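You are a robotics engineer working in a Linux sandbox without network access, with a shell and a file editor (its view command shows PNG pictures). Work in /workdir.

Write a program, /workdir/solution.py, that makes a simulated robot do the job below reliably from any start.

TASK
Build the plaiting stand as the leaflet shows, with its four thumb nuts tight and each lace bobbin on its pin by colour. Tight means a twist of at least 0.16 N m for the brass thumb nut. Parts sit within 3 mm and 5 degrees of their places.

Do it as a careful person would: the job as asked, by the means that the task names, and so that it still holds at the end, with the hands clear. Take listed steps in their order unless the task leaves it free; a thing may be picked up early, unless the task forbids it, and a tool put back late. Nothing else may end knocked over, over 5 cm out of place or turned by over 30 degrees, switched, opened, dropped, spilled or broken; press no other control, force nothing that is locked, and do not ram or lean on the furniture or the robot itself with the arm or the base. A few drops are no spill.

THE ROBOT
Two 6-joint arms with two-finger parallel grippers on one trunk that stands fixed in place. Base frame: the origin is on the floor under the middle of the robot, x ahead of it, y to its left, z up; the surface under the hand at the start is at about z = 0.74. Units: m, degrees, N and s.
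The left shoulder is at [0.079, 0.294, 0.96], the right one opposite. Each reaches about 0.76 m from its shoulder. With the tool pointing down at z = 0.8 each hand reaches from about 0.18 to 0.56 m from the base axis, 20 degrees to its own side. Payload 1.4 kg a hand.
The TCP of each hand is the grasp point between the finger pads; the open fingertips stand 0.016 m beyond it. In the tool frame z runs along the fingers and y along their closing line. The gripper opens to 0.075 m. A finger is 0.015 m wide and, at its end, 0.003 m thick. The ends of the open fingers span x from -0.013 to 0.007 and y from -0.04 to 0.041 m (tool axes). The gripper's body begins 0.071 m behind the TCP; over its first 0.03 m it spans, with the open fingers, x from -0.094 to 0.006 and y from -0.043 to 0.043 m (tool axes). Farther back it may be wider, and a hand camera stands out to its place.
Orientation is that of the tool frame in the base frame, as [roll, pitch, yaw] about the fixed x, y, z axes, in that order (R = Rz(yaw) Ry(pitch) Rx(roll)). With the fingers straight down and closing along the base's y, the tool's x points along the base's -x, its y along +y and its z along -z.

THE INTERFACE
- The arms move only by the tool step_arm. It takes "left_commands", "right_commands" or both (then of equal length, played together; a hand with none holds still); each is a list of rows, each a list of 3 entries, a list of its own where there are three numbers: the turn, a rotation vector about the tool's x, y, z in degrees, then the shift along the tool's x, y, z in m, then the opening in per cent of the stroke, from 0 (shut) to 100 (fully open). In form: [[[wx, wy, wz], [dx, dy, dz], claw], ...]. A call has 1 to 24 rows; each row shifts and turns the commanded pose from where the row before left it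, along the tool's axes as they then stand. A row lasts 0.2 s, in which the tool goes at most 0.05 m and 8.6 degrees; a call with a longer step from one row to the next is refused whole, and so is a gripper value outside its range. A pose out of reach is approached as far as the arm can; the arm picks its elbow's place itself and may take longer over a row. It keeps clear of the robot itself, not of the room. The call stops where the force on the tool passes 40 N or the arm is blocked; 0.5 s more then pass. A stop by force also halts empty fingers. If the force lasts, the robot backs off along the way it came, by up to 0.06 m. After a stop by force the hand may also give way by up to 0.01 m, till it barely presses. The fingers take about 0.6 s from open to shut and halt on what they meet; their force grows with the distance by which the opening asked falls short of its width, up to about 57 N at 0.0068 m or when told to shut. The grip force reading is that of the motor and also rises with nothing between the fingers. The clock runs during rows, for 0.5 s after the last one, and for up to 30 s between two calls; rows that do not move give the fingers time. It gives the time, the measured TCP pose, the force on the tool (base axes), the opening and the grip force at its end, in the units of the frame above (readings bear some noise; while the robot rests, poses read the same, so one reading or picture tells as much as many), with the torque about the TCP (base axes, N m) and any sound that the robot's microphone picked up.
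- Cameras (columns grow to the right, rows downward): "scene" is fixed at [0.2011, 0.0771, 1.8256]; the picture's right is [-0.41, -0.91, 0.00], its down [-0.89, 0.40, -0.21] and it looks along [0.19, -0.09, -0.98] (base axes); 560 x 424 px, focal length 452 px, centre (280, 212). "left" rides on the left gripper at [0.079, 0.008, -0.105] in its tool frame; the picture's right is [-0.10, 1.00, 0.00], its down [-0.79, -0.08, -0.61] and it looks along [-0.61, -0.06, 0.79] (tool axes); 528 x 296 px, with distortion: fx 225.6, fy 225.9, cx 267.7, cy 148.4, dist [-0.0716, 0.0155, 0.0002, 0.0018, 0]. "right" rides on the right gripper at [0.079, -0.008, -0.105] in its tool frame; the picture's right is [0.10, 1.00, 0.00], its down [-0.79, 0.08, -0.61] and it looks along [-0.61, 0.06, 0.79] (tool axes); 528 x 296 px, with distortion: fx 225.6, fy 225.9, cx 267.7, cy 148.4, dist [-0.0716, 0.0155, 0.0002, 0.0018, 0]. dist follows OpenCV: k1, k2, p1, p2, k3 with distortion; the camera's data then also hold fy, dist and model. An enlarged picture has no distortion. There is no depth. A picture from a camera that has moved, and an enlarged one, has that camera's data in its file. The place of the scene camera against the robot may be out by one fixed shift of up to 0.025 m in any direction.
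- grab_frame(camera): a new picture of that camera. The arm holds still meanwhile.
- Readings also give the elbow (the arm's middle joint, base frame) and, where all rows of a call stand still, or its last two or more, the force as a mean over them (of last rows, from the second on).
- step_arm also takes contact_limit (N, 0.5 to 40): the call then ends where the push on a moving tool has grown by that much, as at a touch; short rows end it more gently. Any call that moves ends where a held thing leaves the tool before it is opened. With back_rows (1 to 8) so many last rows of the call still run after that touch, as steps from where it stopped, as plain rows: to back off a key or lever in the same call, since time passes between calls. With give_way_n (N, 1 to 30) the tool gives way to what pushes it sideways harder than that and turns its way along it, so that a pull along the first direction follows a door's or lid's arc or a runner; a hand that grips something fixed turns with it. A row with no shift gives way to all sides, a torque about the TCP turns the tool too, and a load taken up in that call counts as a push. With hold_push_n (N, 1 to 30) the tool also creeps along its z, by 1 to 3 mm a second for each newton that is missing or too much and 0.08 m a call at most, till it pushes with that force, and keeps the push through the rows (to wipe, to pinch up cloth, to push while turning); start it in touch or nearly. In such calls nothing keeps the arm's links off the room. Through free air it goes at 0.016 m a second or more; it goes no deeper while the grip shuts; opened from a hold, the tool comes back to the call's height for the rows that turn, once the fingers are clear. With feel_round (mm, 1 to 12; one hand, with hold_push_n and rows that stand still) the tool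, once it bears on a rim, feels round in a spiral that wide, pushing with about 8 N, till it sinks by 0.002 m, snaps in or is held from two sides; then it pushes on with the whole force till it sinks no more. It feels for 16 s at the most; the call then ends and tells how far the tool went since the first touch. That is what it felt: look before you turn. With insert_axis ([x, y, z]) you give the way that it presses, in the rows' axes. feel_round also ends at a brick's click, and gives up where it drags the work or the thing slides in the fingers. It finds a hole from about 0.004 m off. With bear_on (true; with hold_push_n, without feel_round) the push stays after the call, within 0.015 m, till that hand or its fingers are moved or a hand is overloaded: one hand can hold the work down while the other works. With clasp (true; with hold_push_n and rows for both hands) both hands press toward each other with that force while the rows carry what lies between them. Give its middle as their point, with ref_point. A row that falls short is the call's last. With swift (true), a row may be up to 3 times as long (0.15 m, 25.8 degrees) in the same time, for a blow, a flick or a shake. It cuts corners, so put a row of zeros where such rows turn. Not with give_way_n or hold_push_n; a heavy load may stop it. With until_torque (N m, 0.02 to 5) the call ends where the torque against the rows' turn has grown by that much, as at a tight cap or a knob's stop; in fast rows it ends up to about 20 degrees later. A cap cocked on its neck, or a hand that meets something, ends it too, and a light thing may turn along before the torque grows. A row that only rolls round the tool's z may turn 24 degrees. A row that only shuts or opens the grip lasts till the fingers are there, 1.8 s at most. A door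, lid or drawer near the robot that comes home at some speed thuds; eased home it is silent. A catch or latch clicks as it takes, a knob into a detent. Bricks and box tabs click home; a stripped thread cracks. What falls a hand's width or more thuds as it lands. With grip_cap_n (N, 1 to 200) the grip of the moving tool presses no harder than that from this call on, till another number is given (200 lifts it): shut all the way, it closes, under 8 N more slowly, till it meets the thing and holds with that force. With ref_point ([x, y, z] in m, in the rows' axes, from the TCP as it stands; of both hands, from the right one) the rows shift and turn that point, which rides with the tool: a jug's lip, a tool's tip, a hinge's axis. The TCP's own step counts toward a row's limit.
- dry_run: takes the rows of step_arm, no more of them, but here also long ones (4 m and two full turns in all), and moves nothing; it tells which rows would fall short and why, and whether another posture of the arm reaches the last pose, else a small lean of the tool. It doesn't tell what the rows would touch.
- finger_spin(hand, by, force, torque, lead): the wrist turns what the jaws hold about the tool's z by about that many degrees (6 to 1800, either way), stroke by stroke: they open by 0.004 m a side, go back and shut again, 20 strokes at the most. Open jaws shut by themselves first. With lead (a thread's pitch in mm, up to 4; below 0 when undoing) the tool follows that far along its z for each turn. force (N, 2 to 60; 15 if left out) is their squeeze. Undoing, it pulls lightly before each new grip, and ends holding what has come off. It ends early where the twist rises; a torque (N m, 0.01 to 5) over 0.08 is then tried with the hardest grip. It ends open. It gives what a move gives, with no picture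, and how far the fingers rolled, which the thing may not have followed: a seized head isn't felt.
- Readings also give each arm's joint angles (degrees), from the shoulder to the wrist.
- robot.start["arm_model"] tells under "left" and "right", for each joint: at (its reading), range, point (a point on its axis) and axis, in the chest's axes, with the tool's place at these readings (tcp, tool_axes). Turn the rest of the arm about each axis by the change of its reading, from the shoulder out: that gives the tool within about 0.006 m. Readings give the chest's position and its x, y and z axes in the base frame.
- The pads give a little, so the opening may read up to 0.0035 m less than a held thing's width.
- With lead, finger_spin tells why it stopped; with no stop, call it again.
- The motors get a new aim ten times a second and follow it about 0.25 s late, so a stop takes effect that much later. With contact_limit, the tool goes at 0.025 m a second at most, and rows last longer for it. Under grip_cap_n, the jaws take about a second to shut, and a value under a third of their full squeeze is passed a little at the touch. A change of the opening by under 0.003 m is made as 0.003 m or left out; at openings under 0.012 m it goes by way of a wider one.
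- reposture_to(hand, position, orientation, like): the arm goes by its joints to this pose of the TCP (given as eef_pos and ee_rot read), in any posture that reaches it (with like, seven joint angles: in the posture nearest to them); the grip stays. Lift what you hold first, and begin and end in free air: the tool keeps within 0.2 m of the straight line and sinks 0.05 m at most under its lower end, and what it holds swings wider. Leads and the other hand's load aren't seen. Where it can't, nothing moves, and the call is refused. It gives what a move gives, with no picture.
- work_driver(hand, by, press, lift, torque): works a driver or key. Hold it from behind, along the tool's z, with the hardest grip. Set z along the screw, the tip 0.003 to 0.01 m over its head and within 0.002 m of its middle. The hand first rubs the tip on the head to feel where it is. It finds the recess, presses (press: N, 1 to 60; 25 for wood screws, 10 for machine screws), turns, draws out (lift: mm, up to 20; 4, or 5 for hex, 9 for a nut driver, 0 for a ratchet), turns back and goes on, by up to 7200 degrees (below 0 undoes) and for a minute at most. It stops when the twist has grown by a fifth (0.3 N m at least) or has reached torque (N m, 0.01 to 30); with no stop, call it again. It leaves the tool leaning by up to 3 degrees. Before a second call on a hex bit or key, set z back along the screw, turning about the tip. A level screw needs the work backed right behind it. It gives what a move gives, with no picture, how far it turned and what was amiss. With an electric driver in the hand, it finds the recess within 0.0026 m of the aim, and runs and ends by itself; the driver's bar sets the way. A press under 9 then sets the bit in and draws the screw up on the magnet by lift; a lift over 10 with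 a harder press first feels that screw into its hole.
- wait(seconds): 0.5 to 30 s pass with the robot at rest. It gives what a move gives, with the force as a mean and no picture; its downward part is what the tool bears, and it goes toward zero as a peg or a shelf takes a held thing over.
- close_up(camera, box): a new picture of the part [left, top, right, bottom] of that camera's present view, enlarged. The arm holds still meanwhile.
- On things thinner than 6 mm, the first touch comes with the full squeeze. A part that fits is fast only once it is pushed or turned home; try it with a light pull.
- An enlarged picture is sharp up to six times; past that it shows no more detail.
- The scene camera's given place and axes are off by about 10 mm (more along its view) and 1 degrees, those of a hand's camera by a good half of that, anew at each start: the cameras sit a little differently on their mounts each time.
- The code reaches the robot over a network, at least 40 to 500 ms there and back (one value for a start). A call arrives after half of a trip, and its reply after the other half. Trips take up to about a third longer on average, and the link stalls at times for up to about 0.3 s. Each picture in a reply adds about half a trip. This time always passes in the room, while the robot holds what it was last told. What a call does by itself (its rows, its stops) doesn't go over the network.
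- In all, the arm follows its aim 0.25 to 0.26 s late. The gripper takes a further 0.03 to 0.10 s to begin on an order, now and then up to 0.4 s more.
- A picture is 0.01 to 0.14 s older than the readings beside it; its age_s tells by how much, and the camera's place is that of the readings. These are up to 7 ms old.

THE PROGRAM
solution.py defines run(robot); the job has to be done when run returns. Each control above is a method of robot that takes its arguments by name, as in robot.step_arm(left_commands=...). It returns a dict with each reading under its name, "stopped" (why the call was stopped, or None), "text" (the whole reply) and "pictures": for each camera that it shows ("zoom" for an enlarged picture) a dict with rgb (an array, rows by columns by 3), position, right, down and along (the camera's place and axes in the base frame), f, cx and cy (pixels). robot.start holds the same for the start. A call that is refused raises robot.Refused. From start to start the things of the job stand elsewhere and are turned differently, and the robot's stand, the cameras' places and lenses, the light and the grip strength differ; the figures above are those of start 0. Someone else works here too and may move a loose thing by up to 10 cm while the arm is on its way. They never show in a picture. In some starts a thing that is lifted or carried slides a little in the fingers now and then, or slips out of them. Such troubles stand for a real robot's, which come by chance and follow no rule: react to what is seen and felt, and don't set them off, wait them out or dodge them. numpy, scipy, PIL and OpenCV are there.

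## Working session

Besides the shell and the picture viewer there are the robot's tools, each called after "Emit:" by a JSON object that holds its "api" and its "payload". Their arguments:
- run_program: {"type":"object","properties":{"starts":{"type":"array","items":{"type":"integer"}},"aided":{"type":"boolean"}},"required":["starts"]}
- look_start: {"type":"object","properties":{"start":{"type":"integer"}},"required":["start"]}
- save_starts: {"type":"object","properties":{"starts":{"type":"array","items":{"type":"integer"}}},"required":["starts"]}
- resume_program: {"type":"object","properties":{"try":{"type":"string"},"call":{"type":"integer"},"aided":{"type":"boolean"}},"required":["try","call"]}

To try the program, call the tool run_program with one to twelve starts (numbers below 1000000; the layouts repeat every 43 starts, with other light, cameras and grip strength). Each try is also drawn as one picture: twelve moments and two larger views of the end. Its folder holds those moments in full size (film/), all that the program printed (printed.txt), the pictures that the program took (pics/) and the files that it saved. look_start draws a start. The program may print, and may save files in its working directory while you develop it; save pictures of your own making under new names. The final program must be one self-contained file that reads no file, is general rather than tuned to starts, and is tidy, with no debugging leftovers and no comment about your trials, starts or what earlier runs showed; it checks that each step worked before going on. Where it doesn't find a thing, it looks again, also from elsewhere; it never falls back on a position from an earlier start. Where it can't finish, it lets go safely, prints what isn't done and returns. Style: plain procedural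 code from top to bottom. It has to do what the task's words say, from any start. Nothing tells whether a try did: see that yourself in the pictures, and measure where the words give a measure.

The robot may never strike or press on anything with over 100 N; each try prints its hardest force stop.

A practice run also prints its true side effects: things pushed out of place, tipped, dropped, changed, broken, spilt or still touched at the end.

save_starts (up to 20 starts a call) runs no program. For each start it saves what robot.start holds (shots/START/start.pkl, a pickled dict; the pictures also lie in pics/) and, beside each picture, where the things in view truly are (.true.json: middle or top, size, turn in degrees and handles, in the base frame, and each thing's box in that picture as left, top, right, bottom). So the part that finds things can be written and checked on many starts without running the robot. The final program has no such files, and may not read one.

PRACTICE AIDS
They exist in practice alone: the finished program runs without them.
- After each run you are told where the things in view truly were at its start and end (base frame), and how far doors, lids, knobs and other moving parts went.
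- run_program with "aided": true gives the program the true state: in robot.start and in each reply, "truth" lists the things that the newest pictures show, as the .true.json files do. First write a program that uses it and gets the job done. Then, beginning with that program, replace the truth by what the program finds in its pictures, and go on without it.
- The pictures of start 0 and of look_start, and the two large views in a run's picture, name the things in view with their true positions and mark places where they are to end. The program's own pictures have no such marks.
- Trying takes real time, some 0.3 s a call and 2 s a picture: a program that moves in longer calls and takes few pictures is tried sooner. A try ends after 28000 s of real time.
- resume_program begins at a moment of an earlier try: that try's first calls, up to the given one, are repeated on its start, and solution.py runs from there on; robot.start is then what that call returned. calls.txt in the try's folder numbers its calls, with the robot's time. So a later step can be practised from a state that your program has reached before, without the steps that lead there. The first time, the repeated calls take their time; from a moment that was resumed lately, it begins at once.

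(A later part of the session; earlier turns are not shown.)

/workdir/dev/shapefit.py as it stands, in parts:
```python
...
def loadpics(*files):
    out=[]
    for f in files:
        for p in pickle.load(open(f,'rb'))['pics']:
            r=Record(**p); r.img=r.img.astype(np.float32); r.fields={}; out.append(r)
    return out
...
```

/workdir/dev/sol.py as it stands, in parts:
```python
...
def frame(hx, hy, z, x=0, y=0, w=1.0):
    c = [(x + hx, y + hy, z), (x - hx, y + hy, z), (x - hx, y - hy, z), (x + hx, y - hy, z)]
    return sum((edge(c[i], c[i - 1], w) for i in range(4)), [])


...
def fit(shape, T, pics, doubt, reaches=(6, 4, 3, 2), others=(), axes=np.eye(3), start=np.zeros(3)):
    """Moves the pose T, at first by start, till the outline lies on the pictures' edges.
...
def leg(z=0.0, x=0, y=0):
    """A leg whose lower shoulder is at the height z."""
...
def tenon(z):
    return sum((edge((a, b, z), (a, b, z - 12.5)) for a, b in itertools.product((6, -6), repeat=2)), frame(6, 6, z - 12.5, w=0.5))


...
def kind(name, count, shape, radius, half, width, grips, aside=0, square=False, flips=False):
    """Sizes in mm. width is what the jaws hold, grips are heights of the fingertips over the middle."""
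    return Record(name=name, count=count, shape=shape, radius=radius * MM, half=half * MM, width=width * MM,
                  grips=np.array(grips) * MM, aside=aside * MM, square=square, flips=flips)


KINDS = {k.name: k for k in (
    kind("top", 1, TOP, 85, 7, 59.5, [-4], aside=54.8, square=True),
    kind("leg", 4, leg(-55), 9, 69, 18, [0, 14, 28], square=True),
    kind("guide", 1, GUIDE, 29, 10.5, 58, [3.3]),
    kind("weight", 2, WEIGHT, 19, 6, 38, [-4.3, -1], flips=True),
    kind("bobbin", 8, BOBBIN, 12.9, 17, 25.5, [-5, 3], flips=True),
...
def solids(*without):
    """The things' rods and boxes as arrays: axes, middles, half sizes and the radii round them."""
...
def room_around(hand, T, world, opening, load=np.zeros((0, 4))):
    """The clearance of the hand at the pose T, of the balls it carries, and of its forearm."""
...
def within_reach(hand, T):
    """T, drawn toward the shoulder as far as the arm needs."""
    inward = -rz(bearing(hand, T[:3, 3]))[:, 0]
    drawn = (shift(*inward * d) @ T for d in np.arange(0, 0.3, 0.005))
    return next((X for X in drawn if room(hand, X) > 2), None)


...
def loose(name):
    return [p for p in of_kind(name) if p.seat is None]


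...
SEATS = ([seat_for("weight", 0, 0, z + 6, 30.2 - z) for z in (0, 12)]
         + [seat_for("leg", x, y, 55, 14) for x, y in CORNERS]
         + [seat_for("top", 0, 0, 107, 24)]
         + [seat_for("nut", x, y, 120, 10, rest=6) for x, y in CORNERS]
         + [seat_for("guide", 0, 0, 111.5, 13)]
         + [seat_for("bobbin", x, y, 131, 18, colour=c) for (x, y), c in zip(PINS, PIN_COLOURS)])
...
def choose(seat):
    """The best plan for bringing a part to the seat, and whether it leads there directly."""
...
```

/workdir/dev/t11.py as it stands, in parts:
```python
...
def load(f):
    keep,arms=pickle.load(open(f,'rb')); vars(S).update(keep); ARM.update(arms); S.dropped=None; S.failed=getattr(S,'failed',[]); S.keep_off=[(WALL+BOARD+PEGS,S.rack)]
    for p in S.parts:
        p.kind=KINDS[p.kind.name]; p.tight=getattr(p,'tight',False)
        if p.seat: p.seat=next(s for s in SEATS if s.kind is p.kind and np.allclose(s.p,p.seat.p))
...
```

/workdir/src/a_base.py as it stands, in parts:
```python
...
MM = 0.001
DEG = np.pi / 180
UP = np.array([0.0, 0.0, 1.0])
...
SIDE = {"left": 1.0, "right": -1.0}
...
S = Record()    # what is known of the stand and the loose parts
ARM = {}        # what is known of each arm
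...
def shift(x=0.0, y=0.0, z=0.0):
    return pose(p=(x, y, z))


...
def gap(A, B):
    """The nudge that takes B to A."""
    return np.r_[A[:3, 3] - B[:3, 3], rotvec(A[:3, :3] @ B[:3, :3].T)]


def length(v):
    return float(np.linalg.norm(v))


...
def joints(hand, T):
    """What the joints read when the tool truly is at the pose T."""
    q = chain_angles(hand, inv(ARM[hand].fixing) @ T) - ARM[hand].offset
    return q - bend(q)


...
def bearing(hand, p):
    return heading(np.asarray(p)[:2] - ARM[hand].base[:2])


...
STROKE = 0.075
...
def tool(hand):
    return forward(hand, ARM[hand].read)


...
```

View /tmp/a.png

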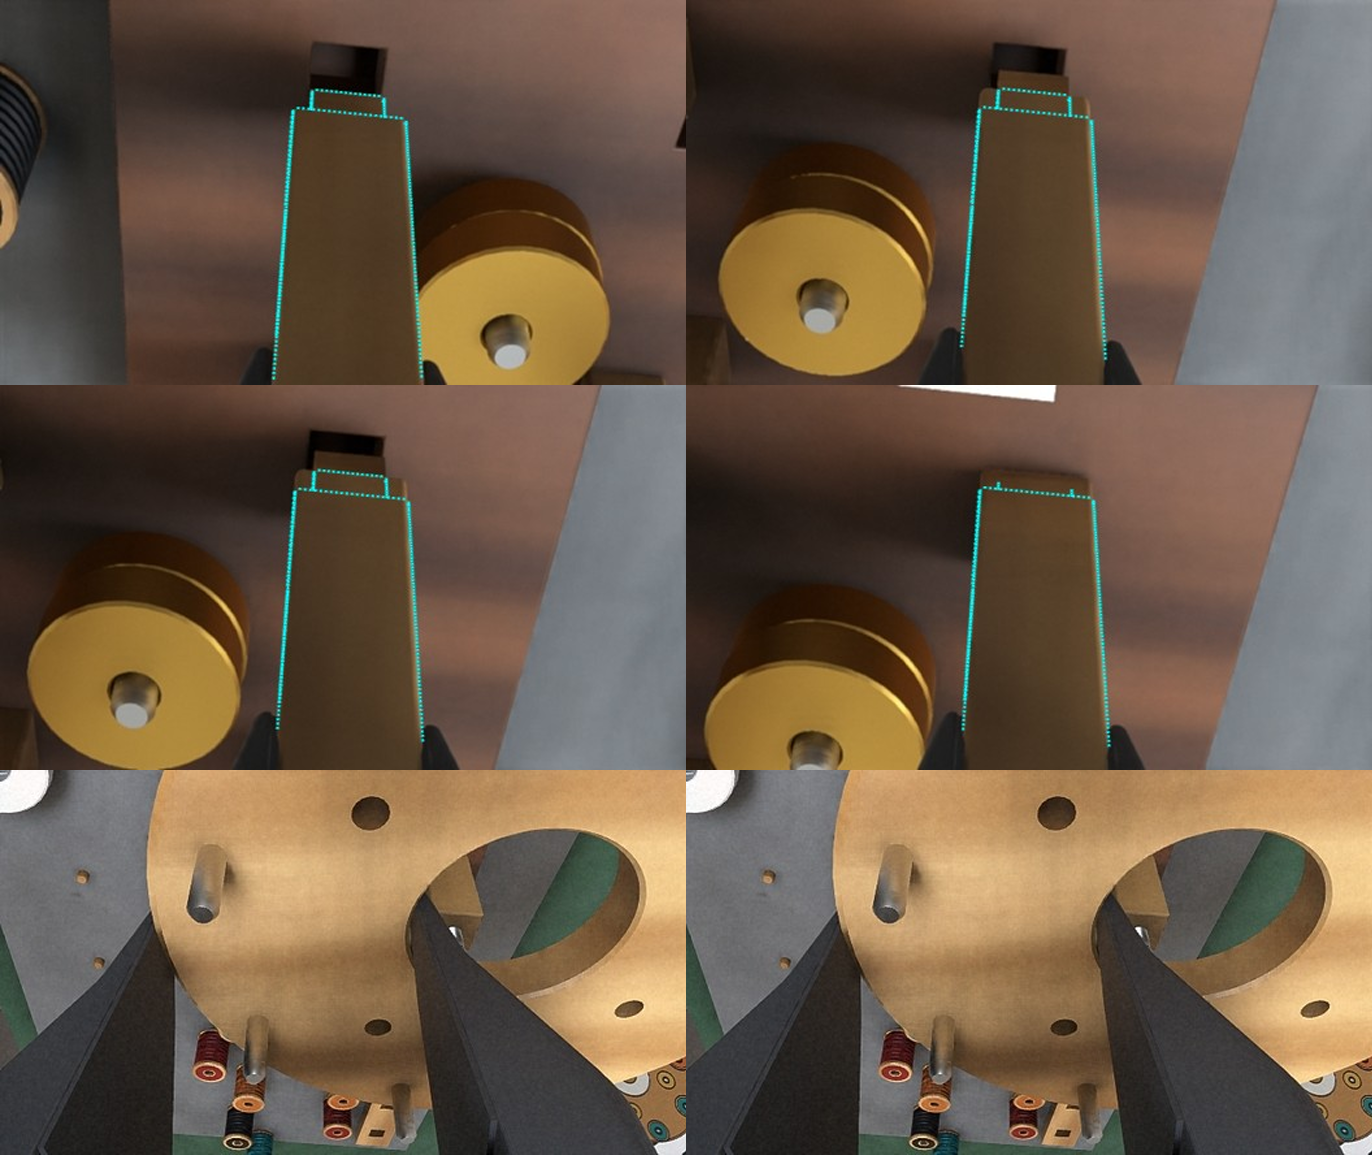

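```bash
cd /workdir/dev; cat > t24.py <<'EOF'
from shapefit import *
import glob,os
np.set_printoptions(precision=2,suppress=True,linewidth=220)
def held_leg(w):
    return leg(-55)+[(f,ww*w,*a) for f,ww,*a in tenon(-55)+frame(9,9,-55)]
for k,ns in ((13,(79,86,91,96,98)),(19,(69,148,153,194,201)),(11,(71,78,83,88)),(7,(71,76,83,88)),(4,(97,176,195)),(6,(73,131,136))):
  for n in ns:
    f=f'/workdir/runs/036_start{k}/dbg/{n:03d}_hold.pkl'
    if not os.path.exists(f): print('no',f); continue
    d=pickle.load(open(f,'rb')); pic=loadpics(f)[-1]; sh,T=d['items'][0]; tl=pic.hands[list(SIDE).index(pic.hand)][1]
    a=tl[:3,1]*[1,1,0]; a/=length(a); axes=np.column_stack([np.cross(a,UP),a,UP])
    out=[]
    for z in (0,4,8,12,16):
        A,s=fit(held_leg(2),shift(z=-z*MM)@T,[pic],[1.2,.5,1.5,.5,.8,.5],(7,5,4,3,2,2),d['others'],axes)
        g=gap(A,T); out.append(f'{s:.2f}({g[:3]@axes[:,0]/MM:4.1f},{g[2]/MM:5.1f},{g[3:]@a/DEG:4.1f})')
    print(k,n,' '.join(out))
EOF
python3 t24.py
```

```text
13 79 0.72( 0.1,  0.1,-0.1) 0.55(-0.7, -4.6, 0.3) 0.53( 0.4, -7.7,-0.2) 0.52(-0.8,-12.5, 0.3) 0.54( 0.3,-15.7,-0.2)
13 86 0.82( 0.6,  0.8,-0.3) 0.54(-0.7, -4.9, 0.3) 0.54( 0.1, -7.9,-0.0) 0.36(-0.2,-12.3, 0.1) 0.34(-0.0,-16.1, 0.0)
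13 91 0.72( 0.0,  0.0,-0.0) 0.57(-0.7, -4.7, 0.3) 0.59( 0.4, -7.6,-0.2) 0.54( 0.0,-11.9,-0.0) 0.43( 0.4,-15.6,-0.2)
13 96 0.47( 0.1, -0.1, 0.0) 0.71(-0.6, -4.7, 0.3) 0.77( 0.4, -7.6,-0.2) 0.59(-0.2,-12.3, 0.1) 0.64( 0.8,-15.2,-0.4)
13 98 0.49( 0.0, -0.1, 0.0) 0.78(-0.6, -4.7, 0.3) 0.83( 0.4, -7.5,-0.2) 0.69(-0.2,-12.2, 0.1) 0.71( 0.8,-15.1,-0.4)
19 69 0.54(-0.0, -0.1,-0.0) 0.35( 0.1, -4.0,-0.0) 0.42(-0.3, -8.2, 0.1) 0.34( 0.0,-11.8,-0.0) 0.29(-0.0,-15.9, 0.0)
19 148 0.72(-0.1, -0.1, 0.0) 0.46(-0.0, -3.9, 0.0) 0.34(-0.1, -8.3, 0.0) 0.40(-0.1,-12.2, 0.0) 0.37(-0.1,-16.0,-0.0)
19 153 0.34( 0.1,  0.1,-0.0) 0.28( 0.0, -4.0,-0.0) 0.27( 0.1, -7.7,-0.1) 0.35(-0.6,-13.0, 0.2) 0.21(-0.2,-16.3, 0.1)
19 194 0.67( 0.2,  0.2,-0.0) 0.49( 0.2, -3.9,-0.0) 0.56( 0.3, -7.8,-0.1) 0.36( 0.3,-12.0,-0.0) 0.34( 0.2,-16.0,-0.0)
19 201 0.65( 0.1, -0.0,-0.0) 0.39(-0.1, -4.2, 0.0) 0.51(-0.4, -8.7, 0.2) 0.41(-0.0,-12.1, 0.0) 0.38( 0.1,-16.0,-0.0)
11 71 0.73( 0.1, -0.1, 0.0) 0.52( 0.4, -3.7,-0.2) 0.49( 0.2, -7.9,-0.0) 0.37( 0.3,-11.8,-0.1) 0.50(-0.8,-16.8, 0.4)
11 78 0.73( 0.2,  0.3,-0.0) 0.58(-0.7, -4.7, 0.3) 0.61( 0.4, -7.7,-0.2) 0.50(-0.2,-12.2, 0.1) 0.44( 0.3,-15.7,-0.1)
11 83 0.76( 0.2,  0.4,-0.1) 0.69(-0.7, -4.5, 0.3) 0.64( 0.4, -7.5,-0.2) 0.52(-0.1,-11.9,-0.1) 0.65(-0.7,-16.6, 0.3)
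11 88 0.69( 0.1, -0.0,-0.0) 0.60(-0.9, -4.7, 0.4) 0.57( 0.3, -7.9,-0.1) 0.40( 0.3,-11.9,-0.1) 0.45( 0.3,-15.9,-0.1)
7 71 0.68( 0.2,  0.3,-0.1) 0.47( 0.0, -4.1,-0.0) 0.39(-0.8, -9.3, 0.3) 0.40(-0.5,-12.8, 0.2) 0.21( 0.2,-15.6,-0.1)
7 76 0.70( 0.1,  0.1,-0.0) 0.43( 0.0, -4.3, 0.0) 0.34(-0.3, -9.0, 0.1) 0.23( 0.0,-12.4, 0.0) 0.43( 0.5,-15.1,-0.1)
7 83 0.63(-0.2, -0.2, 0.1) 0.44(-0.0, -3.9, 0.0) 0.38( 0.1, -8.1,-0.0) 0.53( 0.5,-11.4,-0.2) 0.26(-0.2,-16.0, 0.0)
7 88 0.58(-0.4, -0.8, 0.2) 0.50( 0.5, -3.2,-0.2) 0.32(-0.0, -8.1, 0.0) 0.44( 0.1,-11.7,-0.1) 0.26(-0.1,-16.1, 0.0)
4 97 0.35( 0.0,  0.1,-0.0) 0.33(-0.4, -4.7, 0.2) 0.20( 0.1, -7.9,-0.1) 0.38(-0.1,-12.1, 0.0) 0.22(-0.0,-16.0, 0.0)
4 176 0.54( 0.1, -0.0,-0.0) 0.32( 0.1, -3.9,-0.0) 0.22( 0.1, -7.8,-0.0) 0.35( 0.3,-11.2,-0.1) 0.42( 0.1,-15.7,-0.0)
4 195 0.75( 0.3,  0.3,-0.1) 0.47( 0.0, -4.3,-0.0) 0.35( 0.1, -8.1,-0.0) 0.42( 0.3,-11.6,-0.1) 0.42( 0.2,-16.0,-0.0)
6 73 0.45(-0.0, -0.0,-0.0) 0.64( 0.4, -3.2,-0.1) 0.44( 0.0, -7.8,-0.0) 0.40(-0.2,-12.3, 0.1) 0.45( 0.3,-15.4,-0.1)
6 131 0.46(-0.1,  0.0, 0.0) 0.74(-0.0, -3.7, 0.0) 0.48(-0.1, -8.1, 0.0) 0.35(-0.1,-12.0, 0.0) 0.42( 0.3,-15.4,-0.1)
6 136 0.73( 0.2,  0.0,-0.1) 0.42( 0.1, -4.3,-0.0) 0.38(-0.5, -9.0, 0.2) 0.35( 0.1,-12.1,-0.0) 0.33( 0.4,-15.8,-0.1)
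```

```bash
cd /workdir/dev; cat t11.py | head -30; grep -n "plan guide" ../runs/036_start13/log.txt | head -2; cat > t25.py <<'EOF'
from shapefit import *
import glob,time,sol
sol.log=print
np.set_printoptions(precision=3,suppress=True,linewidth=220)
def load(f):
    keep,arms=pickle.load(open(glob.glob('/workdir/runs/'+f+'*.pkl')[0],'rb')); vars(S).update(keep); ARM.update(arms)
    for a in ARM.values(): a.fixing=getattr(a,'fixing',np.eye(4))
    for p in S.parts:
        p.kind=KINDS[p.kind.name]; p.sided=getattr(p,'sided',False)
        if p.seat: p.seat=min((s for s in SEATS if s.kind is p.kind),key=lambda s:length(s.p-p.seat.p))
if __name__=='__main__':
    load('036_start13/ck/620_'); seat=[s for s in SEATS if s.kind.name=='guide'][0]
    plan,_=choose(seat); h=plan.hand; goal=shift(z=.04)@plan.start@plan.grip; world=solids()
    print(plan.start[:3,3],tool(h)[:3,3],goal[:3,3],joints(h,goal),room_around(h,goal,world,STROKE))
    for z in np.arange(0,.3,.03):
        B=within_reach(h,shift(z=z)@goal); print(round(z,2),None if B is None else (B[:3,3],round(room_around(h,B,world,STROKE),4)))
    load('036_start4/ck/572_'); p=loose('nut')[0]; print(p.T)
    for h in SIDE: print(h,length(p.T[:2,3]-ARM[h].base[:2]),bearing(h,p.T[:3,3]))
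EOF
python3 t25.py
```

```text
import sys,pickle,time; sys.path.insert(0,'/workdir/dev')
import sol; from sol import *
sol.log=lambda *a: None
def load(f):
    keep,arms=pickle.load(open(f,'rb')); vars(S).update(keep); ARM.update(arms); S.dropped=None; S.failed=getattr(S,'failed',[]); S.keep_off=[(WALL+BOARD+PEGS,S.rack)]
    for p in S.parts:
        p.kind=KINDS[p.kind.name]; p.tight=getattr(p,'tight',False)
        if p.seat: p.seat=next(s for s in SEATS if s.kind is p.kind and np.allclose(s.p,p.seat.p))
sol.search=lambda *a,**k: None
if __name__=='__main__':
  for f in sys.argv[1:]:
    load(f); n=0; print(f)
    while open_seats():
        st=open_seats()[0]; t=time.time(); n+=1
        if n>32: break
        try: plan,direct=choose(st)
        except Trouble as e: print('FAIL',e,round(time.time()-t)); p=(parts_for(st) or [Record(kind=st.kind)])[0]; S.parts+=[p]*(not hasattr(p,'T')); p.seat=st; p.T=place_of(st); p.tight=True; continue
        print(st.kind.name[:3],'' if direct else 'RELAY lean %d->%d'%(lean(plan.start),lean(plan.goal)),plan.hand[0],plan.tilt,'c%.0f'%plan.cost,'%.0fs'%(time.time()-t),end=' | ')
        if direct:
            plan.part.seat=st; plan.part.T=place_of(st); plan.part.tight=True
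            if st.rest: b=plan_strokes(plan.part); print('strokes',b.hand[0],b.tilt,round(b.first-b.last),end=' | ')
        else: plan.part.T=pose(p=[*plan.goal[:2,3],BOARD_Z+st.kind.half]) if lean(plan.goal)<50 else plan.goal
806:plan guide right tilt 40 cost 62.5 yaws 165 0
809:plan guide right tilt 40 cost 62.5 yaws 165 0
plan guide right tilt 40 cost 62.7 yaws 165 0
[0.223 0.13  0.765] [ 0.238 -0.385  1.003] [0.229 0.129 0.825] [  58.057   58.236   56.493   81.324   49.42  -110.186] 0.0034894881248474126
0.0 (array([0.229, 0.129, 0.825]), 0.0035)
0.03 (array([0.227, 0.124, 0.855]), -0.0206)
0.06 (array([0.216, 0.096, 0.885]), -0.0095)
0.09 (array([0.201, 0.059, 0.915]), 0.0139)
0.12 (array([ 0.17 , -0.02 ,  0.945]), 0.03)
0.15 None
0.18 None
0.21 None
0.24 None
0.27 None
[[ 0.006  0.035 -0.999  0.272]
 [-0.     0.999  0.035  0.233]
 [ 1.    -0.     0.006  0.751]
 [ 0.     0.     0.     1.   ]]
left 0.22292899813165945 -17.59432959118169
right 0.5734406284549799 68.24915868187603
```

```bash
cd /workdir/src; wc -l *.py; cat a_base.py b_vision.py
```

```text
  284 a_base.py
  271 b_vision.py
   12 build.py
  122 c_shapes.py
  139 d_world.py
   48 dbg.py
  136 e_calib.py
  218 f_find.py
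  134 g_grip.py
  309 h_place.py
   89 i_nuts.py
  141 j_job.py
 1903 total
"""Builds the plaiting stand: weights, legs, top, thumb nuts, lace guide and bobbins.

Every part is found by fitting its outline to the hand cameras' pictures. The arms are first
calibrated on the stand's foot. One hand works at a time, while the other is parked.
Poses are 4 x 4 matrices in the base frame; shapes are written in millimetres.
"""
import functools
import itertools
from types import SimpleNamespace as Record

import cv2
import numpy as np
from scipy.optimize import least_squares, linear_sum_assignment
from scipy.spatial import ConvexHull
from scipy.spatial.transform import Rotation

MM = 0.001
DEG = np.pi / 180
UP = np.array([0.0, 0.0, 1.0])
DOWN = np.diag([-1.0, 1.0, -1.0])
SIDE = {"left": 1.0, "right": -1.0}
OTHER = {"left": "right", "right": "left"}

S = Record()    # what is known of the stand and the loose parts
ARM = {}        # what is known of each arm


class Trouble(Exception):
    """A step did not work."""


# ---------------------------------------------------------------- poses

def pose(R=np.eye(3), p=(0, 0, 0)):
    T = np.eye(4)
    T[:3, :3], T[:3, 3] = R, p
    return T


def shift(x=0.0, y=0.0, z=0.0):
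    return pose(p=(x, y, z))


def rx(a):
    c, s = np.cos(a * DEG), np.sin(a * DEG)
    return np.array([[1, 0, 0], [0, c, -s], [0, s, c]])


def ry(a):
    c, s = np.cos(a * DEG), np.sin(a * DEG)
    return np.array([[c, 0, s], [0, 1, 0], [-s, 0, c]])


def rz(a):
    c, s = np.cos(a * DEG), np.sin(a * DEG)
    return np.array([[c, -s, 0], [s, c, 0], [0, 0, 1]])


def turn(w):
    return cv2.Rodrigues(np.array(w, float))[0]


def rotvec(R):
    return Rotation.from_matrix(R).as_rotvec()


def inv(T):
    return pose(T[:3, :3].T, -T[:3, :3].T @ T[:3, 3])


def act(T, P):
    return np.asarray(P, float) @ T[:3, :3].T + T[:3, 3]


def nudge(T, d):
    """T shifted by d[:3] and turned by d[3:] about its own origin, in base axes."""
    return pose(turn(d[3:]) @ T[:3, :3], T[:3, 3] + d[:3])


def gap(A, B):
    """The nudge that takes B to A."""
    return np.r_[A[:3, 3] - B[:3, 3], rotvec(A[:3, :3] @ B[:3, :3].T)]


def length(v):
    return float(np.linalg.norm(v))


def heading(v):
    return np.arctan2(v[1], v[0]) / DEG


def lean(T):
    return np.arccos(np.clip(T[2, 2], -1, 1)) / DEG


def is_lying(T):
    return bool(lean(T) > 50)


def tool_pose(p, yaw=0.0, tilt=0.0):
    """Fingers down, then tilted to point away along the heading yaw."""
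    return pose(rz(yaw) @ ry(-tilt) @ DOWN, p)


# ---------------------------------------------------------------- kinematics

LIMITS = np.array([[-148, 173], [-88, 118], [22, 175], [-88, 88], [2, 178], [-118, 118.0]])
UPPER_ARM, FOREARM, WRIST, HAND = 0.264, np.array([0.245, 0, 0.06]), 0.074, np.array([0.044, 0, 0.1663])


def chain(hand, q):
    """Elbow, wrist and tool pose of the faultless arm at the joint angles q."""
    s = SIDE[hand]
    R = rz(-s * q[0])
    shoulder = ARM[hand].base + 0.02 * R[:, 0]
    R = R @ ry(q[1])
    elbow = shoulder + UPPER_ARM * R[:, 2]
    R = R @ ry(q[2] - 90)
    wrist = elbow + R @ FOREARM
    R = R @ ry(q[3] - 90)
    p = wrist - WRIST * R[:, 2]
    R = R @ rx(s * (q[4] - 90)) @ rz(s * q[5]) @ DOWN
    return elbow, wrist, pose(R, p + R @ HAND)


def chain_angles(hand, T):
    """Joint angles of the faultless arm for the tool pose T; beyond its reach it is taken as stretched."""
    s = SIDE[hand]
    w = T[:3, 3] - T[:3, :3] @ HAND - ARM[hand].base
    swing = heading(w)
    M = rz(-swing) @ T[:3, :3] @ DOWN
    pitch = np.arctan2(M[0, 2], M[2, 2]) / DEG
    roll = -np.arcsin(np.clip(M[1, 2], -1, 1)) / DEG
    spin = heading((ry(pitch) @ rx(roll)).T @ M[:, 0])
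    r = np.hypot(w[0], w[1]) - 0.02 + WRIST * np.sin(pitch * DEG)
    z = w[2] + WRIST * np.cos(pitch * DEG)
    a, b, d = UPPER_ARM, length(FOREARM), max(np.hypot(r, z), 0.02)
    q2 = (np.arctan2(r, z) - np.arccos(np.clip((a * a + d * d - b * b) / (2 * a * d), -1, 1))) / DEG
    q3 = 180 - np.arccos(np.clip((a * a + b * b - d * d) / (2 * a * b), -1, 1)) / DEG + heading(FOREARM[[0, 2]])
    return np.array([-s * swing, q2, q3, pitch - q2 - q3 + 180, 90 + s * roll, s * spin])


def bend(q):
    """Degrees by which the arm's own weight bends its joints."""
    return np.array([0, 0.52 * np.sin(q[1] * DEG) - 0.26, 0, 0.62 * np.sin((q[1] + q[2] + q[3]) * DEG), 0, 0])


def forward(hand, q):
    """Where the tool truly is when the joints read q."""
    return ARM[hand].fixing @ chain(hand, q + ARM[hand].offset + bend(q))[2]


def joints(hand, T):
    """What the joints read when the tool truly is at the pose T."""
    q = chain_angles(hand, inv(ARM[hand].fixing) @ T) - ARM[hand].offset
    return q - bend(q)


def room(hand, T):
    """Degrees left to the nearest joint limit at the tool pose T; below zero out of reach."""
    q = joints(hand, T)
    return min((q - LIMITS[:, 0]).min(), (LIMITS[:, 1] - q).min())


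def bearing(hand, p):
    return heading(np.asarray(p)[:2] - ARM[hand].base[:2])


# ---------------------------------------------------------------- moving the arms

STICTION = np.array([0.15, 0.5, 0.3, 0.2, 0.15, 0.2])   # degrees by which each joint trails its aim
STROKE = 0.075


def note(reply):
    """Takes over the readings of a reply."""
    S.reply = reply
    for hand, arm in ARM.items():
        R = Rotation.from_euler("xyz", reply[hand + "_ee_rot"], degrees=True).as_matrix()
        arm.read = chain_angles(hand, pose(R, reply[hand + "_eef_pos"]))
        arm.gap = reply[hand + "_finger_gap"]
    return reply


def tool(hand):
    return forward(hand, ARM[hand].read)


def camera(hand):
    return tool(hand) @ ARM[hand].mount


def holds(hand):
    """Whether the fingers still stand as far apart as when they took their part."""
    return ARM[hand].gap > ARM[hand].held - 5 * MM


def row(A, B, opening):
    D = inv(A) @ B
    return [(rotvec(D[:3, :3]) / DEG).tolist(), D[:3, 3].tolist(), float(np.clip(100 * opening / STROKE, 0, 100))]


def drive(hand, path, opening=None, free=True, **options):
    """Plays tool poses as rows, each joint led by its stiction. Returns why it stopped, if it did.

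    A move through free air also tells how far the arm rests from its aim."""
    arm, rows = ARM[hand], []
    if opening not in (None, arm.opening):
        arm.opening, rows = opening, [row(np.eye(4), np.eye(4), opening)]
    last, aims, way = arm.read, [], np.zeros(6)
    for T in path:
        q = joints(hand, T)
        step = q - last
        if np.abs(step).max() > 1e-6:
            way = np.clip(step / (0.1 * np.abs(step).max() + 0.02), -1, 1)
        aims.append(q + STICTION * way)
        last = q
    before = chain(hand, arm.aim)[2]
    for q in aims:
        for T in line(before, chain(hand, q)[2], 0.048, 8.3):
            rows.append(row(before, T, arm.opening))
            before = T
    for first in range(0, len(rows), 24):
        stopped = note(S.robot.step_arm(**{hand + "_commands": rows[first:first + 24]}, **options))["stopped"]
        if stopped:
            log("   stop:", hand, stopped)  #DBG
            arm.aim = arm.read.copy()
        if arm.part and not holds(hand):
            raise Trouble(f"the {arm.part.kind.name} has left the fingers")
        if stopped:
            return stopped
    arm.aim = aims[-1]
    if free:
        aim = arm.aim + 0.3 * np.abs(way) * (arm.read + STICTION * way - arm.aim)
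        arm.aim = np.clip(aim, arm.read - STICTION - 0.6, arm.read + STICTION + 0.6)
    return None


def line(A, B, step=0.045, twist=8.0):
    d = gap(B, A)
    n = int(max(1, np.ceil(length(d[:3]) / step), np.ceil(length(d[3:]) / (twist * DEG))))
    return [nudge(A, d * k / n) for k in range(1, n + 1)]


def swing(hand, A, B, step):
    """The way from A to B on which all joints turn evenly."""
    a, b = joints(hand, A), joints(hand, B)
    n = int(max(length(A[:3, 3] - B[:3, 3]) / step, np.abs(b - a).max() * 0.005 / step)) + 1
    return [forward(hand, a + (b - a) * k / n) for k in range(1, n + 1)]


def eased(hand, way, step):
    """Rows along the poses of way that gather speed, go step metres each, and slow down."""
    Q = np.array([joints(hand, T) for T in way])
    moved = np.linalg.norm(np.diff([T[:3, 3] for T in way], axis=0), axis=1)
    done = np.r_[0, np.cumsum(np.maximum(moved, np.abs(np.diff(Q, axis=0)).max(1) * 0.006) + 1e-9)]
    n = int(done[-1] / step) + (3 if done[-1] > step / 2 else 1)
    speed = np.minimum(np.minimum(np.arange(1, n + 1) / 2, np.arange(n, 0, -1) / 3), 1)
    return [forward(hand, [np.interp(d, done, q) for q in Q.T]) for d in done[-1] * np.cumsum(speed) / speed.sum()]


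def glide(hand, goal, step=0.01, opening=None, **options):
    """A straight move of the tool."""
    start = tool(hand)
    return drive(hand, eased(hand, [start] + line(start, goal, 0.005, 2), step), opening, **options)


def stand_still(hand, rows=1, opening=None, **options):
    arm = ARM[hand]
    if opening is not None:
        arm.opening = opening
    still = [row(np.eye(4), np.eye(4), arm.opening)] * rows
    return note(S.robot.step_arm(**{hand + "_commands": still}, **options))


def settle(hand, goal, across, upright=2.0 * MM, tries=5):
    """Repeats a small move until the tool is near enough to goal. Returns how far it is off sideways."""
    for attempt in range(tries + 1):
        miss = gap(tool(hand), goal)
        if attempt == tries or length(miss[:2]) < across and abs(miss[2]) < upright and length(miss[3:]) < 1.2 * DEG:
            return length(miss[:2])
        log("      settle", (miss / np.repeat([MM, DEG], 3)).round(1))  #DBG
        drive(hand, [goal])


# ---------------------------------------------------------------- shapes
# A shape is a list of pieces (form, weight, numbers). Pieces with a weight are looked for as edges
# in pictures; rods, boxes and hulls are solid, and hide what lies behind them.

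def ring(r, z, x=0, y=0, w=1.0):
    return [("ring", w, x * MM, y * MM, z * MM, r * MM)]


def rod(r, z0, z1, x=0, y=0, w=1.0):
    return [("rod", w, x * MM, y * MM, z0 * MM, z1 * MM, r * MM)]


def edge(a, b, w=1.0):
    return [("edge", w, np.array(a) * MM, np.array(b) * MM)]


def frame(hx, hy, z, x=0, y=0, w=1.0):
    c = [(x + hx, y + hy, z), (x - hx, y + hy, z), (x - hx, y - hy, z), (x + hx, y - hy, z)]
    return sum((edge(c[i], c[i - 1], w) for i in range(4)), [])


def box(hx, hy, z0, z1, x=0, y=0):
    return [("box", 0, x * MM, y * MM, z0 * MM, z1 * MM, hx * MM, hy * MM)]


def hull(points):
    return [("hull", 0, np.unique(ConvexHull(np.array(points) * MM).equations.round(6), axis=0))]


def shifted(shape, p):
    moves = {"edge": (p, p), "ring": (*p, 0), "rod": (*p, p[2], 0), "box": (*p, p[2], 0, 0)}
    return [(form, w, *(v + d for v, d in zip(a, moves[form]))) for form, w, *a in shape]


def outline(shape, eye, step):
    """Points along the shape's edges as seen from eye, with their directions and weights."""
    P, D, W = [], [], []
    for form, w, *a in shape:
        if not w:
            continue
        if form == "ring":
            x, y, z, r = a
            n = max(8, int(2 * np.pi * r / step))
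            t = (np.arange(n) + 0.5) * 2 * np.pi / n
            P.append(np.column_stack([x + r * np.cos(t), y + r * np.sin(t), np.full(n, z)]))
            D.append(np.column_stack([-np.sin(t), np.cos(t), 0 * t]))
        elif form == "edge":
            span = a[1] - a[0]
            n = max(1, int(length(span) / step))
            P.append(a[0] + np.outer(np.arange(1, n + 1) / (n + 1), span))
            D.append(np.tile(span / length(span), (n, 1)))
        else:
            x, y, z0, z1, r = a
            v = eye - [x, y, z0]
            n = max(1, int((z1 - z0) * length(v[:2]) / length(v) / step))
            t = np.arctan2(v[1], v[0]) + np.repeat([-1, 1], n) * np.arccos(r / max(r, length(v[:2])))
            z = np.tile(z0 + (z1 - z0) * np.arange(1, n + 1) / (n + 1), 2)
            P.append(np.column_stack([x + r * np.cos(t), y + r * np.sin(t), z]))
            D.append(np.tile(UP, (2 * n, 1)))
        W.append(np.full(len(P[-1]), w))
    return np.vstack(P), np.vstack(D), np.concatenate(W)


def hidden(shape, eye, P, grow):
    """Which of the points P the shape's solids, grown a little, hide from eye."""
    out = np.zeros(len(P), bool)
    d = eye - P + 1e-9
    for form, _, *a in shape:
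        if form == "hull":
            rate = d @ a[0][:, :3].T
            t = (grow - a[0][:, 3] - P @ a[0][:, :3].T) / rate
            lo, hi = np.where(rate < 0, t, 0).max(1), np.where(rate > 0, t, 1).min(1)
        elif form in ("rod", "box"):
            q = P - [a[0], a[1], 0]
            ends = [((a[2] - grow - q[:, 2]) / d[:, 2], (a[3] + grow - q[:, 2]) / d[:, 2])]
            if form == "box":
                ends += [((-a[4 + k] - grow - q[:, k]) / d[:, k], (a[4 + k] + grow - q[:, k]) / d[:, k]) for k in (0, 1)]
            else:
                flat = (d[:, :2] ** 2).sum(1)
                mid = -(q[:, :2] * d[:, :2]).sum(1) / flat
                half = np.sqrt(np.maximum(mid ** 2 - ((q[:, :2] ** 2).sum(1) - (a[4] + grow) ** 2) / flat, 0))
                ends.append((mid - half, mid + half))
            lo, hi = np.min(ends, 1).max(0), np.max(ends, 1).min(0)
        else:
            continue
        out |= np.minimum(hi, 1) > np.maximum(lo, 0)
    return out


# ---------------------------------------------------------------- pictures and edge fitting

def stated_pose(picture):
    u, _, v = np.linalg.svd(np.column_stack([picture["right"], picture["down"], picture["along"]]))
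    return pose(u @ v, picture["position"])


def snap(hand, target, width):
    """An enlarged picture that shows about width metres round the point target."""
    arm = ARM[hand]
    p = act(inv(camera(hand)), target)
    xy = p[:2] / max(p[2], 0.02)
    lens = arm.lens
    r2 = min(xy @ xy, 2.0)
    middle = xy * (1 + lens["dist"][0] * r2 + lens["dist"][1] * r2 * r2) * lens["f"] + [lens["cx"], lens["cy"]]
    size = np.array(lens["rgb"].shape[1::-1], float)
    half = size / 2 * np.clip(width / max(p[2], 0.02) * lens["f"] / size[0], 1 / 6, 1)
    middle = np.clip(middle, half, size - half)
    corners = np.round(np.r_[middle - half, middle + half]).astype(int).tolist()
    got = S.robot.close_up(camera=hand, box=corners)["pictures"]["zoom"]
    hands = [(gripper(round(ARM[h].gap, 3)), tool(h)) for h in ARM]
    return Record(img=got["rgb"].astype(np.float32), f=got["f"], c=np.array([got["cx"], got["cy"]]) - 0.5,
                  hand=hand, read=arm.read.copy(), eye=camera(hand), hands=hands, fields={})


def pixels(pic, P):
    Q = act(inv(pic.eye), P)
    return Q[..., :2] / np.maximum(Q[..., 2:], 1e-3) * pic.f + pic.c


def inside(pic, uv, rim=3):
    return ((uv > rim) & (uv < np.array(pic.img.shape[1::-1]) - 1 - rim)).all(-1)


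def sample(img, uv):
    flat = np.asarray(uv, np.float32).reshape(-1, 2)
    padded = np.vstack([flat, np.zeros((-len(flat) % 256, 2), np.float32)])
    out = cv2.remap(img, padded.reshape(-1, 256, 2), None, cv2.INTER_LINEAR, borderMode=cv2.BORDER_REPLICATE)
    return out.reshape(len(padded), -1)[:len(flat)].reshape(*uv.shape[:-1], -1)


def unhidden(pic, X, others):
    ok = np.ones(len(X), bool)
    for shape, T in others:
        back = inv(T)
        ok[ok] = ~hidden(shape, act(back, pic.eye[:3, 3]), act(back, X[ok]), 0.7 * MM)
    return ok


def share_shown(shape, T, pic, others):
    """How much of the shape's outline lies in the picture and is not hidden."""
    return len(visible(shape, T, pic, 4, list(others) + pic.hands)[0]) / (len(visible(shape, T, pic, 4, [], -999)[0]) + 1)


def visible(shape, T, pic, spacing, others, rim=3):
    """The shape's edge points that the picture shows: places, pixels, normals and weights."""
    eye = act(inv(T), pic.eye[:3, 3])
    P, D, W = outline(shape, eye, spacing * length(eye) / pic.f)
    X = act(T, P)
    uv = pixels(pic, X)
    ok = inside(pic, uv, rim)
    ok[ok] = ~hidden(shape, eye, P[ok], -0.15 * MM)
    ok[ok] = unhidden(pic, X[ok], others)
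    t = pixels(pic, X[ok] + 1e-4 * D[ok] @ T[:3, :3].T) - uv[ok]
    n = np.column_stack([-t[:, 1], t[:, 0]]) / (np.linalg.norm(t, axis=1)[:, None] + 1e-9)
    return X[ok], uv[ok], n, W[ok]


def edge_field(pic, blur):
    """Local edge direction as a doubled angle, of about unit size on clear edges."""
    if blur not in pic.fields:
        g = cv2.GaussianBlur(pic.img, (0, 0), 0.8)
        gx, gy = cv2.Sobel(g, -1, 1, 0) / 8, cv2.Sobel(g, -1, 0, 1) / 8
        xx, yy, xy = (gx * gx).sum(2), (gy * gy).sum(2), (gx * gy).sum(2)
        F = np.dstack([xx - yy, 2 * xy]) / (xx + yy + (1.5 + 0.03 * g.mean(2)) ** 2)[..., None]
        F = cv2.GaussianBlur(F, (0, 0), blur) * np.sqrt(1 + 0.4 * blur ** 2)
        F /= np.maximum(1, np.linalg.norm(F, axis=2))[..., None]
        F[[0, -1]] = F[:, [0, -1]] = 0
        pic.fields[blur] = F.astype(np.float32)
    return pic.fields[blur]


def grid(half, step, a=(1, 0, 0), b=(0, 1, 0)):
    k = np.arange(-int(half / step), int(half / step) + 1) * step
    return (k[:, None, None] * np.array(a, float) + k[None, :, None] * np.array(b, float)).reshape(-1, 3)


def scan(shape, T, pic, shifts, blur, others=(), spacing=6):
    """How well the outline lies on the picture's edges, for each shift of the pose T."""
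    X, _, n, W = visible(shape, T, pic, spacing, others, -20)
    if len(X) < 8:
        return np.zeros(len(shifts))
    want = np.column_stack([n[:, 0] ** 2 - n[:, 1] ** 2, 2 * n[:, 0] * n[:, 1]]) * (W / W.sum())[:, None]
    Q = act(inv(pic.eye), X).astype(np.float32)[None] + (shifts @ pic.eye[:3, :3]).astype(np.float32)[:, None]
    got = sample(edge_field(pic, blur), Q[..., :2] / Q[..., 2:] * np.float32(pic.f) + pic.c.astype(np.float32))
    return got.reshape(len(shifts), -1) @ want.ravel().astype(np.float32)


def find_edges(pic, uv, n, reach):
    """For each point: how far along its normal the best edge lies, and how clear that is."""
    k = np.arange(-int(reach) - 3, int(reach) + 4)
    along = np.array([-1.5, 0, 1.5])[:, None] * np.column_stack([n[:, 1], -n[:, 0]])[:, None, None]
    P = sample(pic.img, uv[:, None, None] + k[:, None, None] * n[:, None, None] + along).mean(2)
    level = P.mean((1, 2), keepdims=True) + 1
    P = level / 1.6 * (P / level) ** 1.6    # nearer to linear light, in which blur does not shift an edge
    g = np.linalg.norm(2 * (P[:, 3:-1] - P[:, 1:-3]) + P[:, 4:] - P[:, :-4], axis=2) / 8
    k, a, b, c = k[3:-3], g[:, :-2], g[:, 1:-1], g[:, 2:]
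    score = np.where((b >= a) & (b > c), np.sqrt(b) * np.exp(-(k / reach) ** 2), 0)
    i, j = np.arange(len(uv)), score.argmax(1)
    a, b, c = a[i, j], b[i, j], c[i, j]
    clear = b * b / (b * b + (1.5 + 0.02 * level.ravel()) ** 2)
    return k[j] + np.clip(0.5 * (a - c) / np.minimum(a - 2 * b + c, -1e-6), -0.5, 0.5), clear * (score[i, j] > 0)


def fit(shape, T, pics, doubt, reaches=(6, 4, 3, 2), others=(), axes=np.eye(3), start=np.zeros(3)):
    """Moves the pose T, at first by start, till the outline lies on the pictures' edges.

    doubt is how far the pose may be off, in mm and degrees along and about the axes.
    Returns the pose and the share of the outline that was found."""
    prior, T, both = T, shift(*start) @ T, np.kron(np.eye(2), axes)
    trust = both @ np.diag((np.asarray(doubt) * np.repeat([MM, DEG], 3)) ** -2.0) @ both.T
    for reach in reaches:
        J, miss, weight, total = [], [], [], 0.0
        for pic in pics:
            X, uv, n, W = visible(shape, T, pic, 4, list(others) + pic.hands)
            if len(X):
                off, clear = find_edges(pic, uv, n, reach)
                Q = act(inv(pic.eye), X)
                g = np.column_stack([n, -(n * Q[:, :2]).sum(1) / Q[:, 2]]) * (pic.f / Q[:, 2:]) @ pic.eye[:3, :3].T
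                J.append(np.hstack([g, np.cross(X - T[:3, 3], g)]))
                miss.append(off)
                weight.append(W * clear)
                total += W.sum()
        if total < 8:
            return T, 0.0
        J, miss, weight, d = np.vstack(J), np.concatenate(miss), np.concatenate(weight), np.zeros(6)
        pull = trust @ gap(prior, T)
        shared = max(0.3, 0.1 * MM * np.median(np.linalg.norm(J[:, :3], axis=1)))   # pixels of error common to all points
        for scale in np.maximum(reach / np.array([1, 1.5, 2, 3, 3]), 1.0):
            w = weight / (1 + ((miss - J @ d) / scale) ** 2) ** 2 / ((1.5 * scale) ** 2 + shared ** 2 * weight.sum())
            d = np.linalg.solve(J.T @ (J * w[:, None]) + trust, J.T @ (w * miss) + pull)
        T = nudge(T, d)
    return T, float(weight @ np.exp(-0.5 * (miss - J @ d) ** 2) / total)


def peaks(scores, shifts, count, apart):
    """The best shifts that lie at least apart from each other."""
    scores, out = scores.copy(), []
    for _ in range(count):
        i = scores.argmax()
        if scores[i] <= 0:
            break
        out.append((float(scores[i]), shifts[i]))
        scores[np.linalg.norm(shifts - shifts[i], axis=1) < apart] = 0
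    return out


def locate(shape, T, pics, doubt, reach, others=(), axes=np.eye(3)):
    """Searches reach metres round the pose T across the first picture, then fits in all."""
    pic = pics[0]
    ray = T[:3, 3] - pic.eye[:3, 3]
    pixel = length(ray) / pic.f
    a = np.cross(ray, pic.eye[:3, 1])
    a /= length(a)
    blur = 2.0 if reach < 50 * pixel else 3.0
    shifts = grid(reach, max(blur * pixel, reach / 30), a, np.cross(ray, a) / length(ray))
    scores = scan(shape, T, pic, shifts, blur, list(others) + pic.hands)
    best = fit(shape, T, pics, doubt, (5, 4, 3, 2, 2), others, axes)
    for score, d in peaks(scores, shifts, 3, 6 * pixel):
        if score > 0.7 * scores.max():
            got = fit(shape, T, pics, doubt, (10, 7, 5, 3, 2, 2), others, axes, d)
            best = max(best, got, key=lambda g: g[1])
    return best


def colour(pic, X, others=()):
    """The median colour at those of the points X that the picture shows."""
    uv = pixels(pic, X)
    ok = inside(pic, uv) & unhidden(pic, X, list(others) + pic.hands)
    return np.median(sample(pic.img, uv[ok]), axis=0) + 1 if ok.sum() > 2 else None
```

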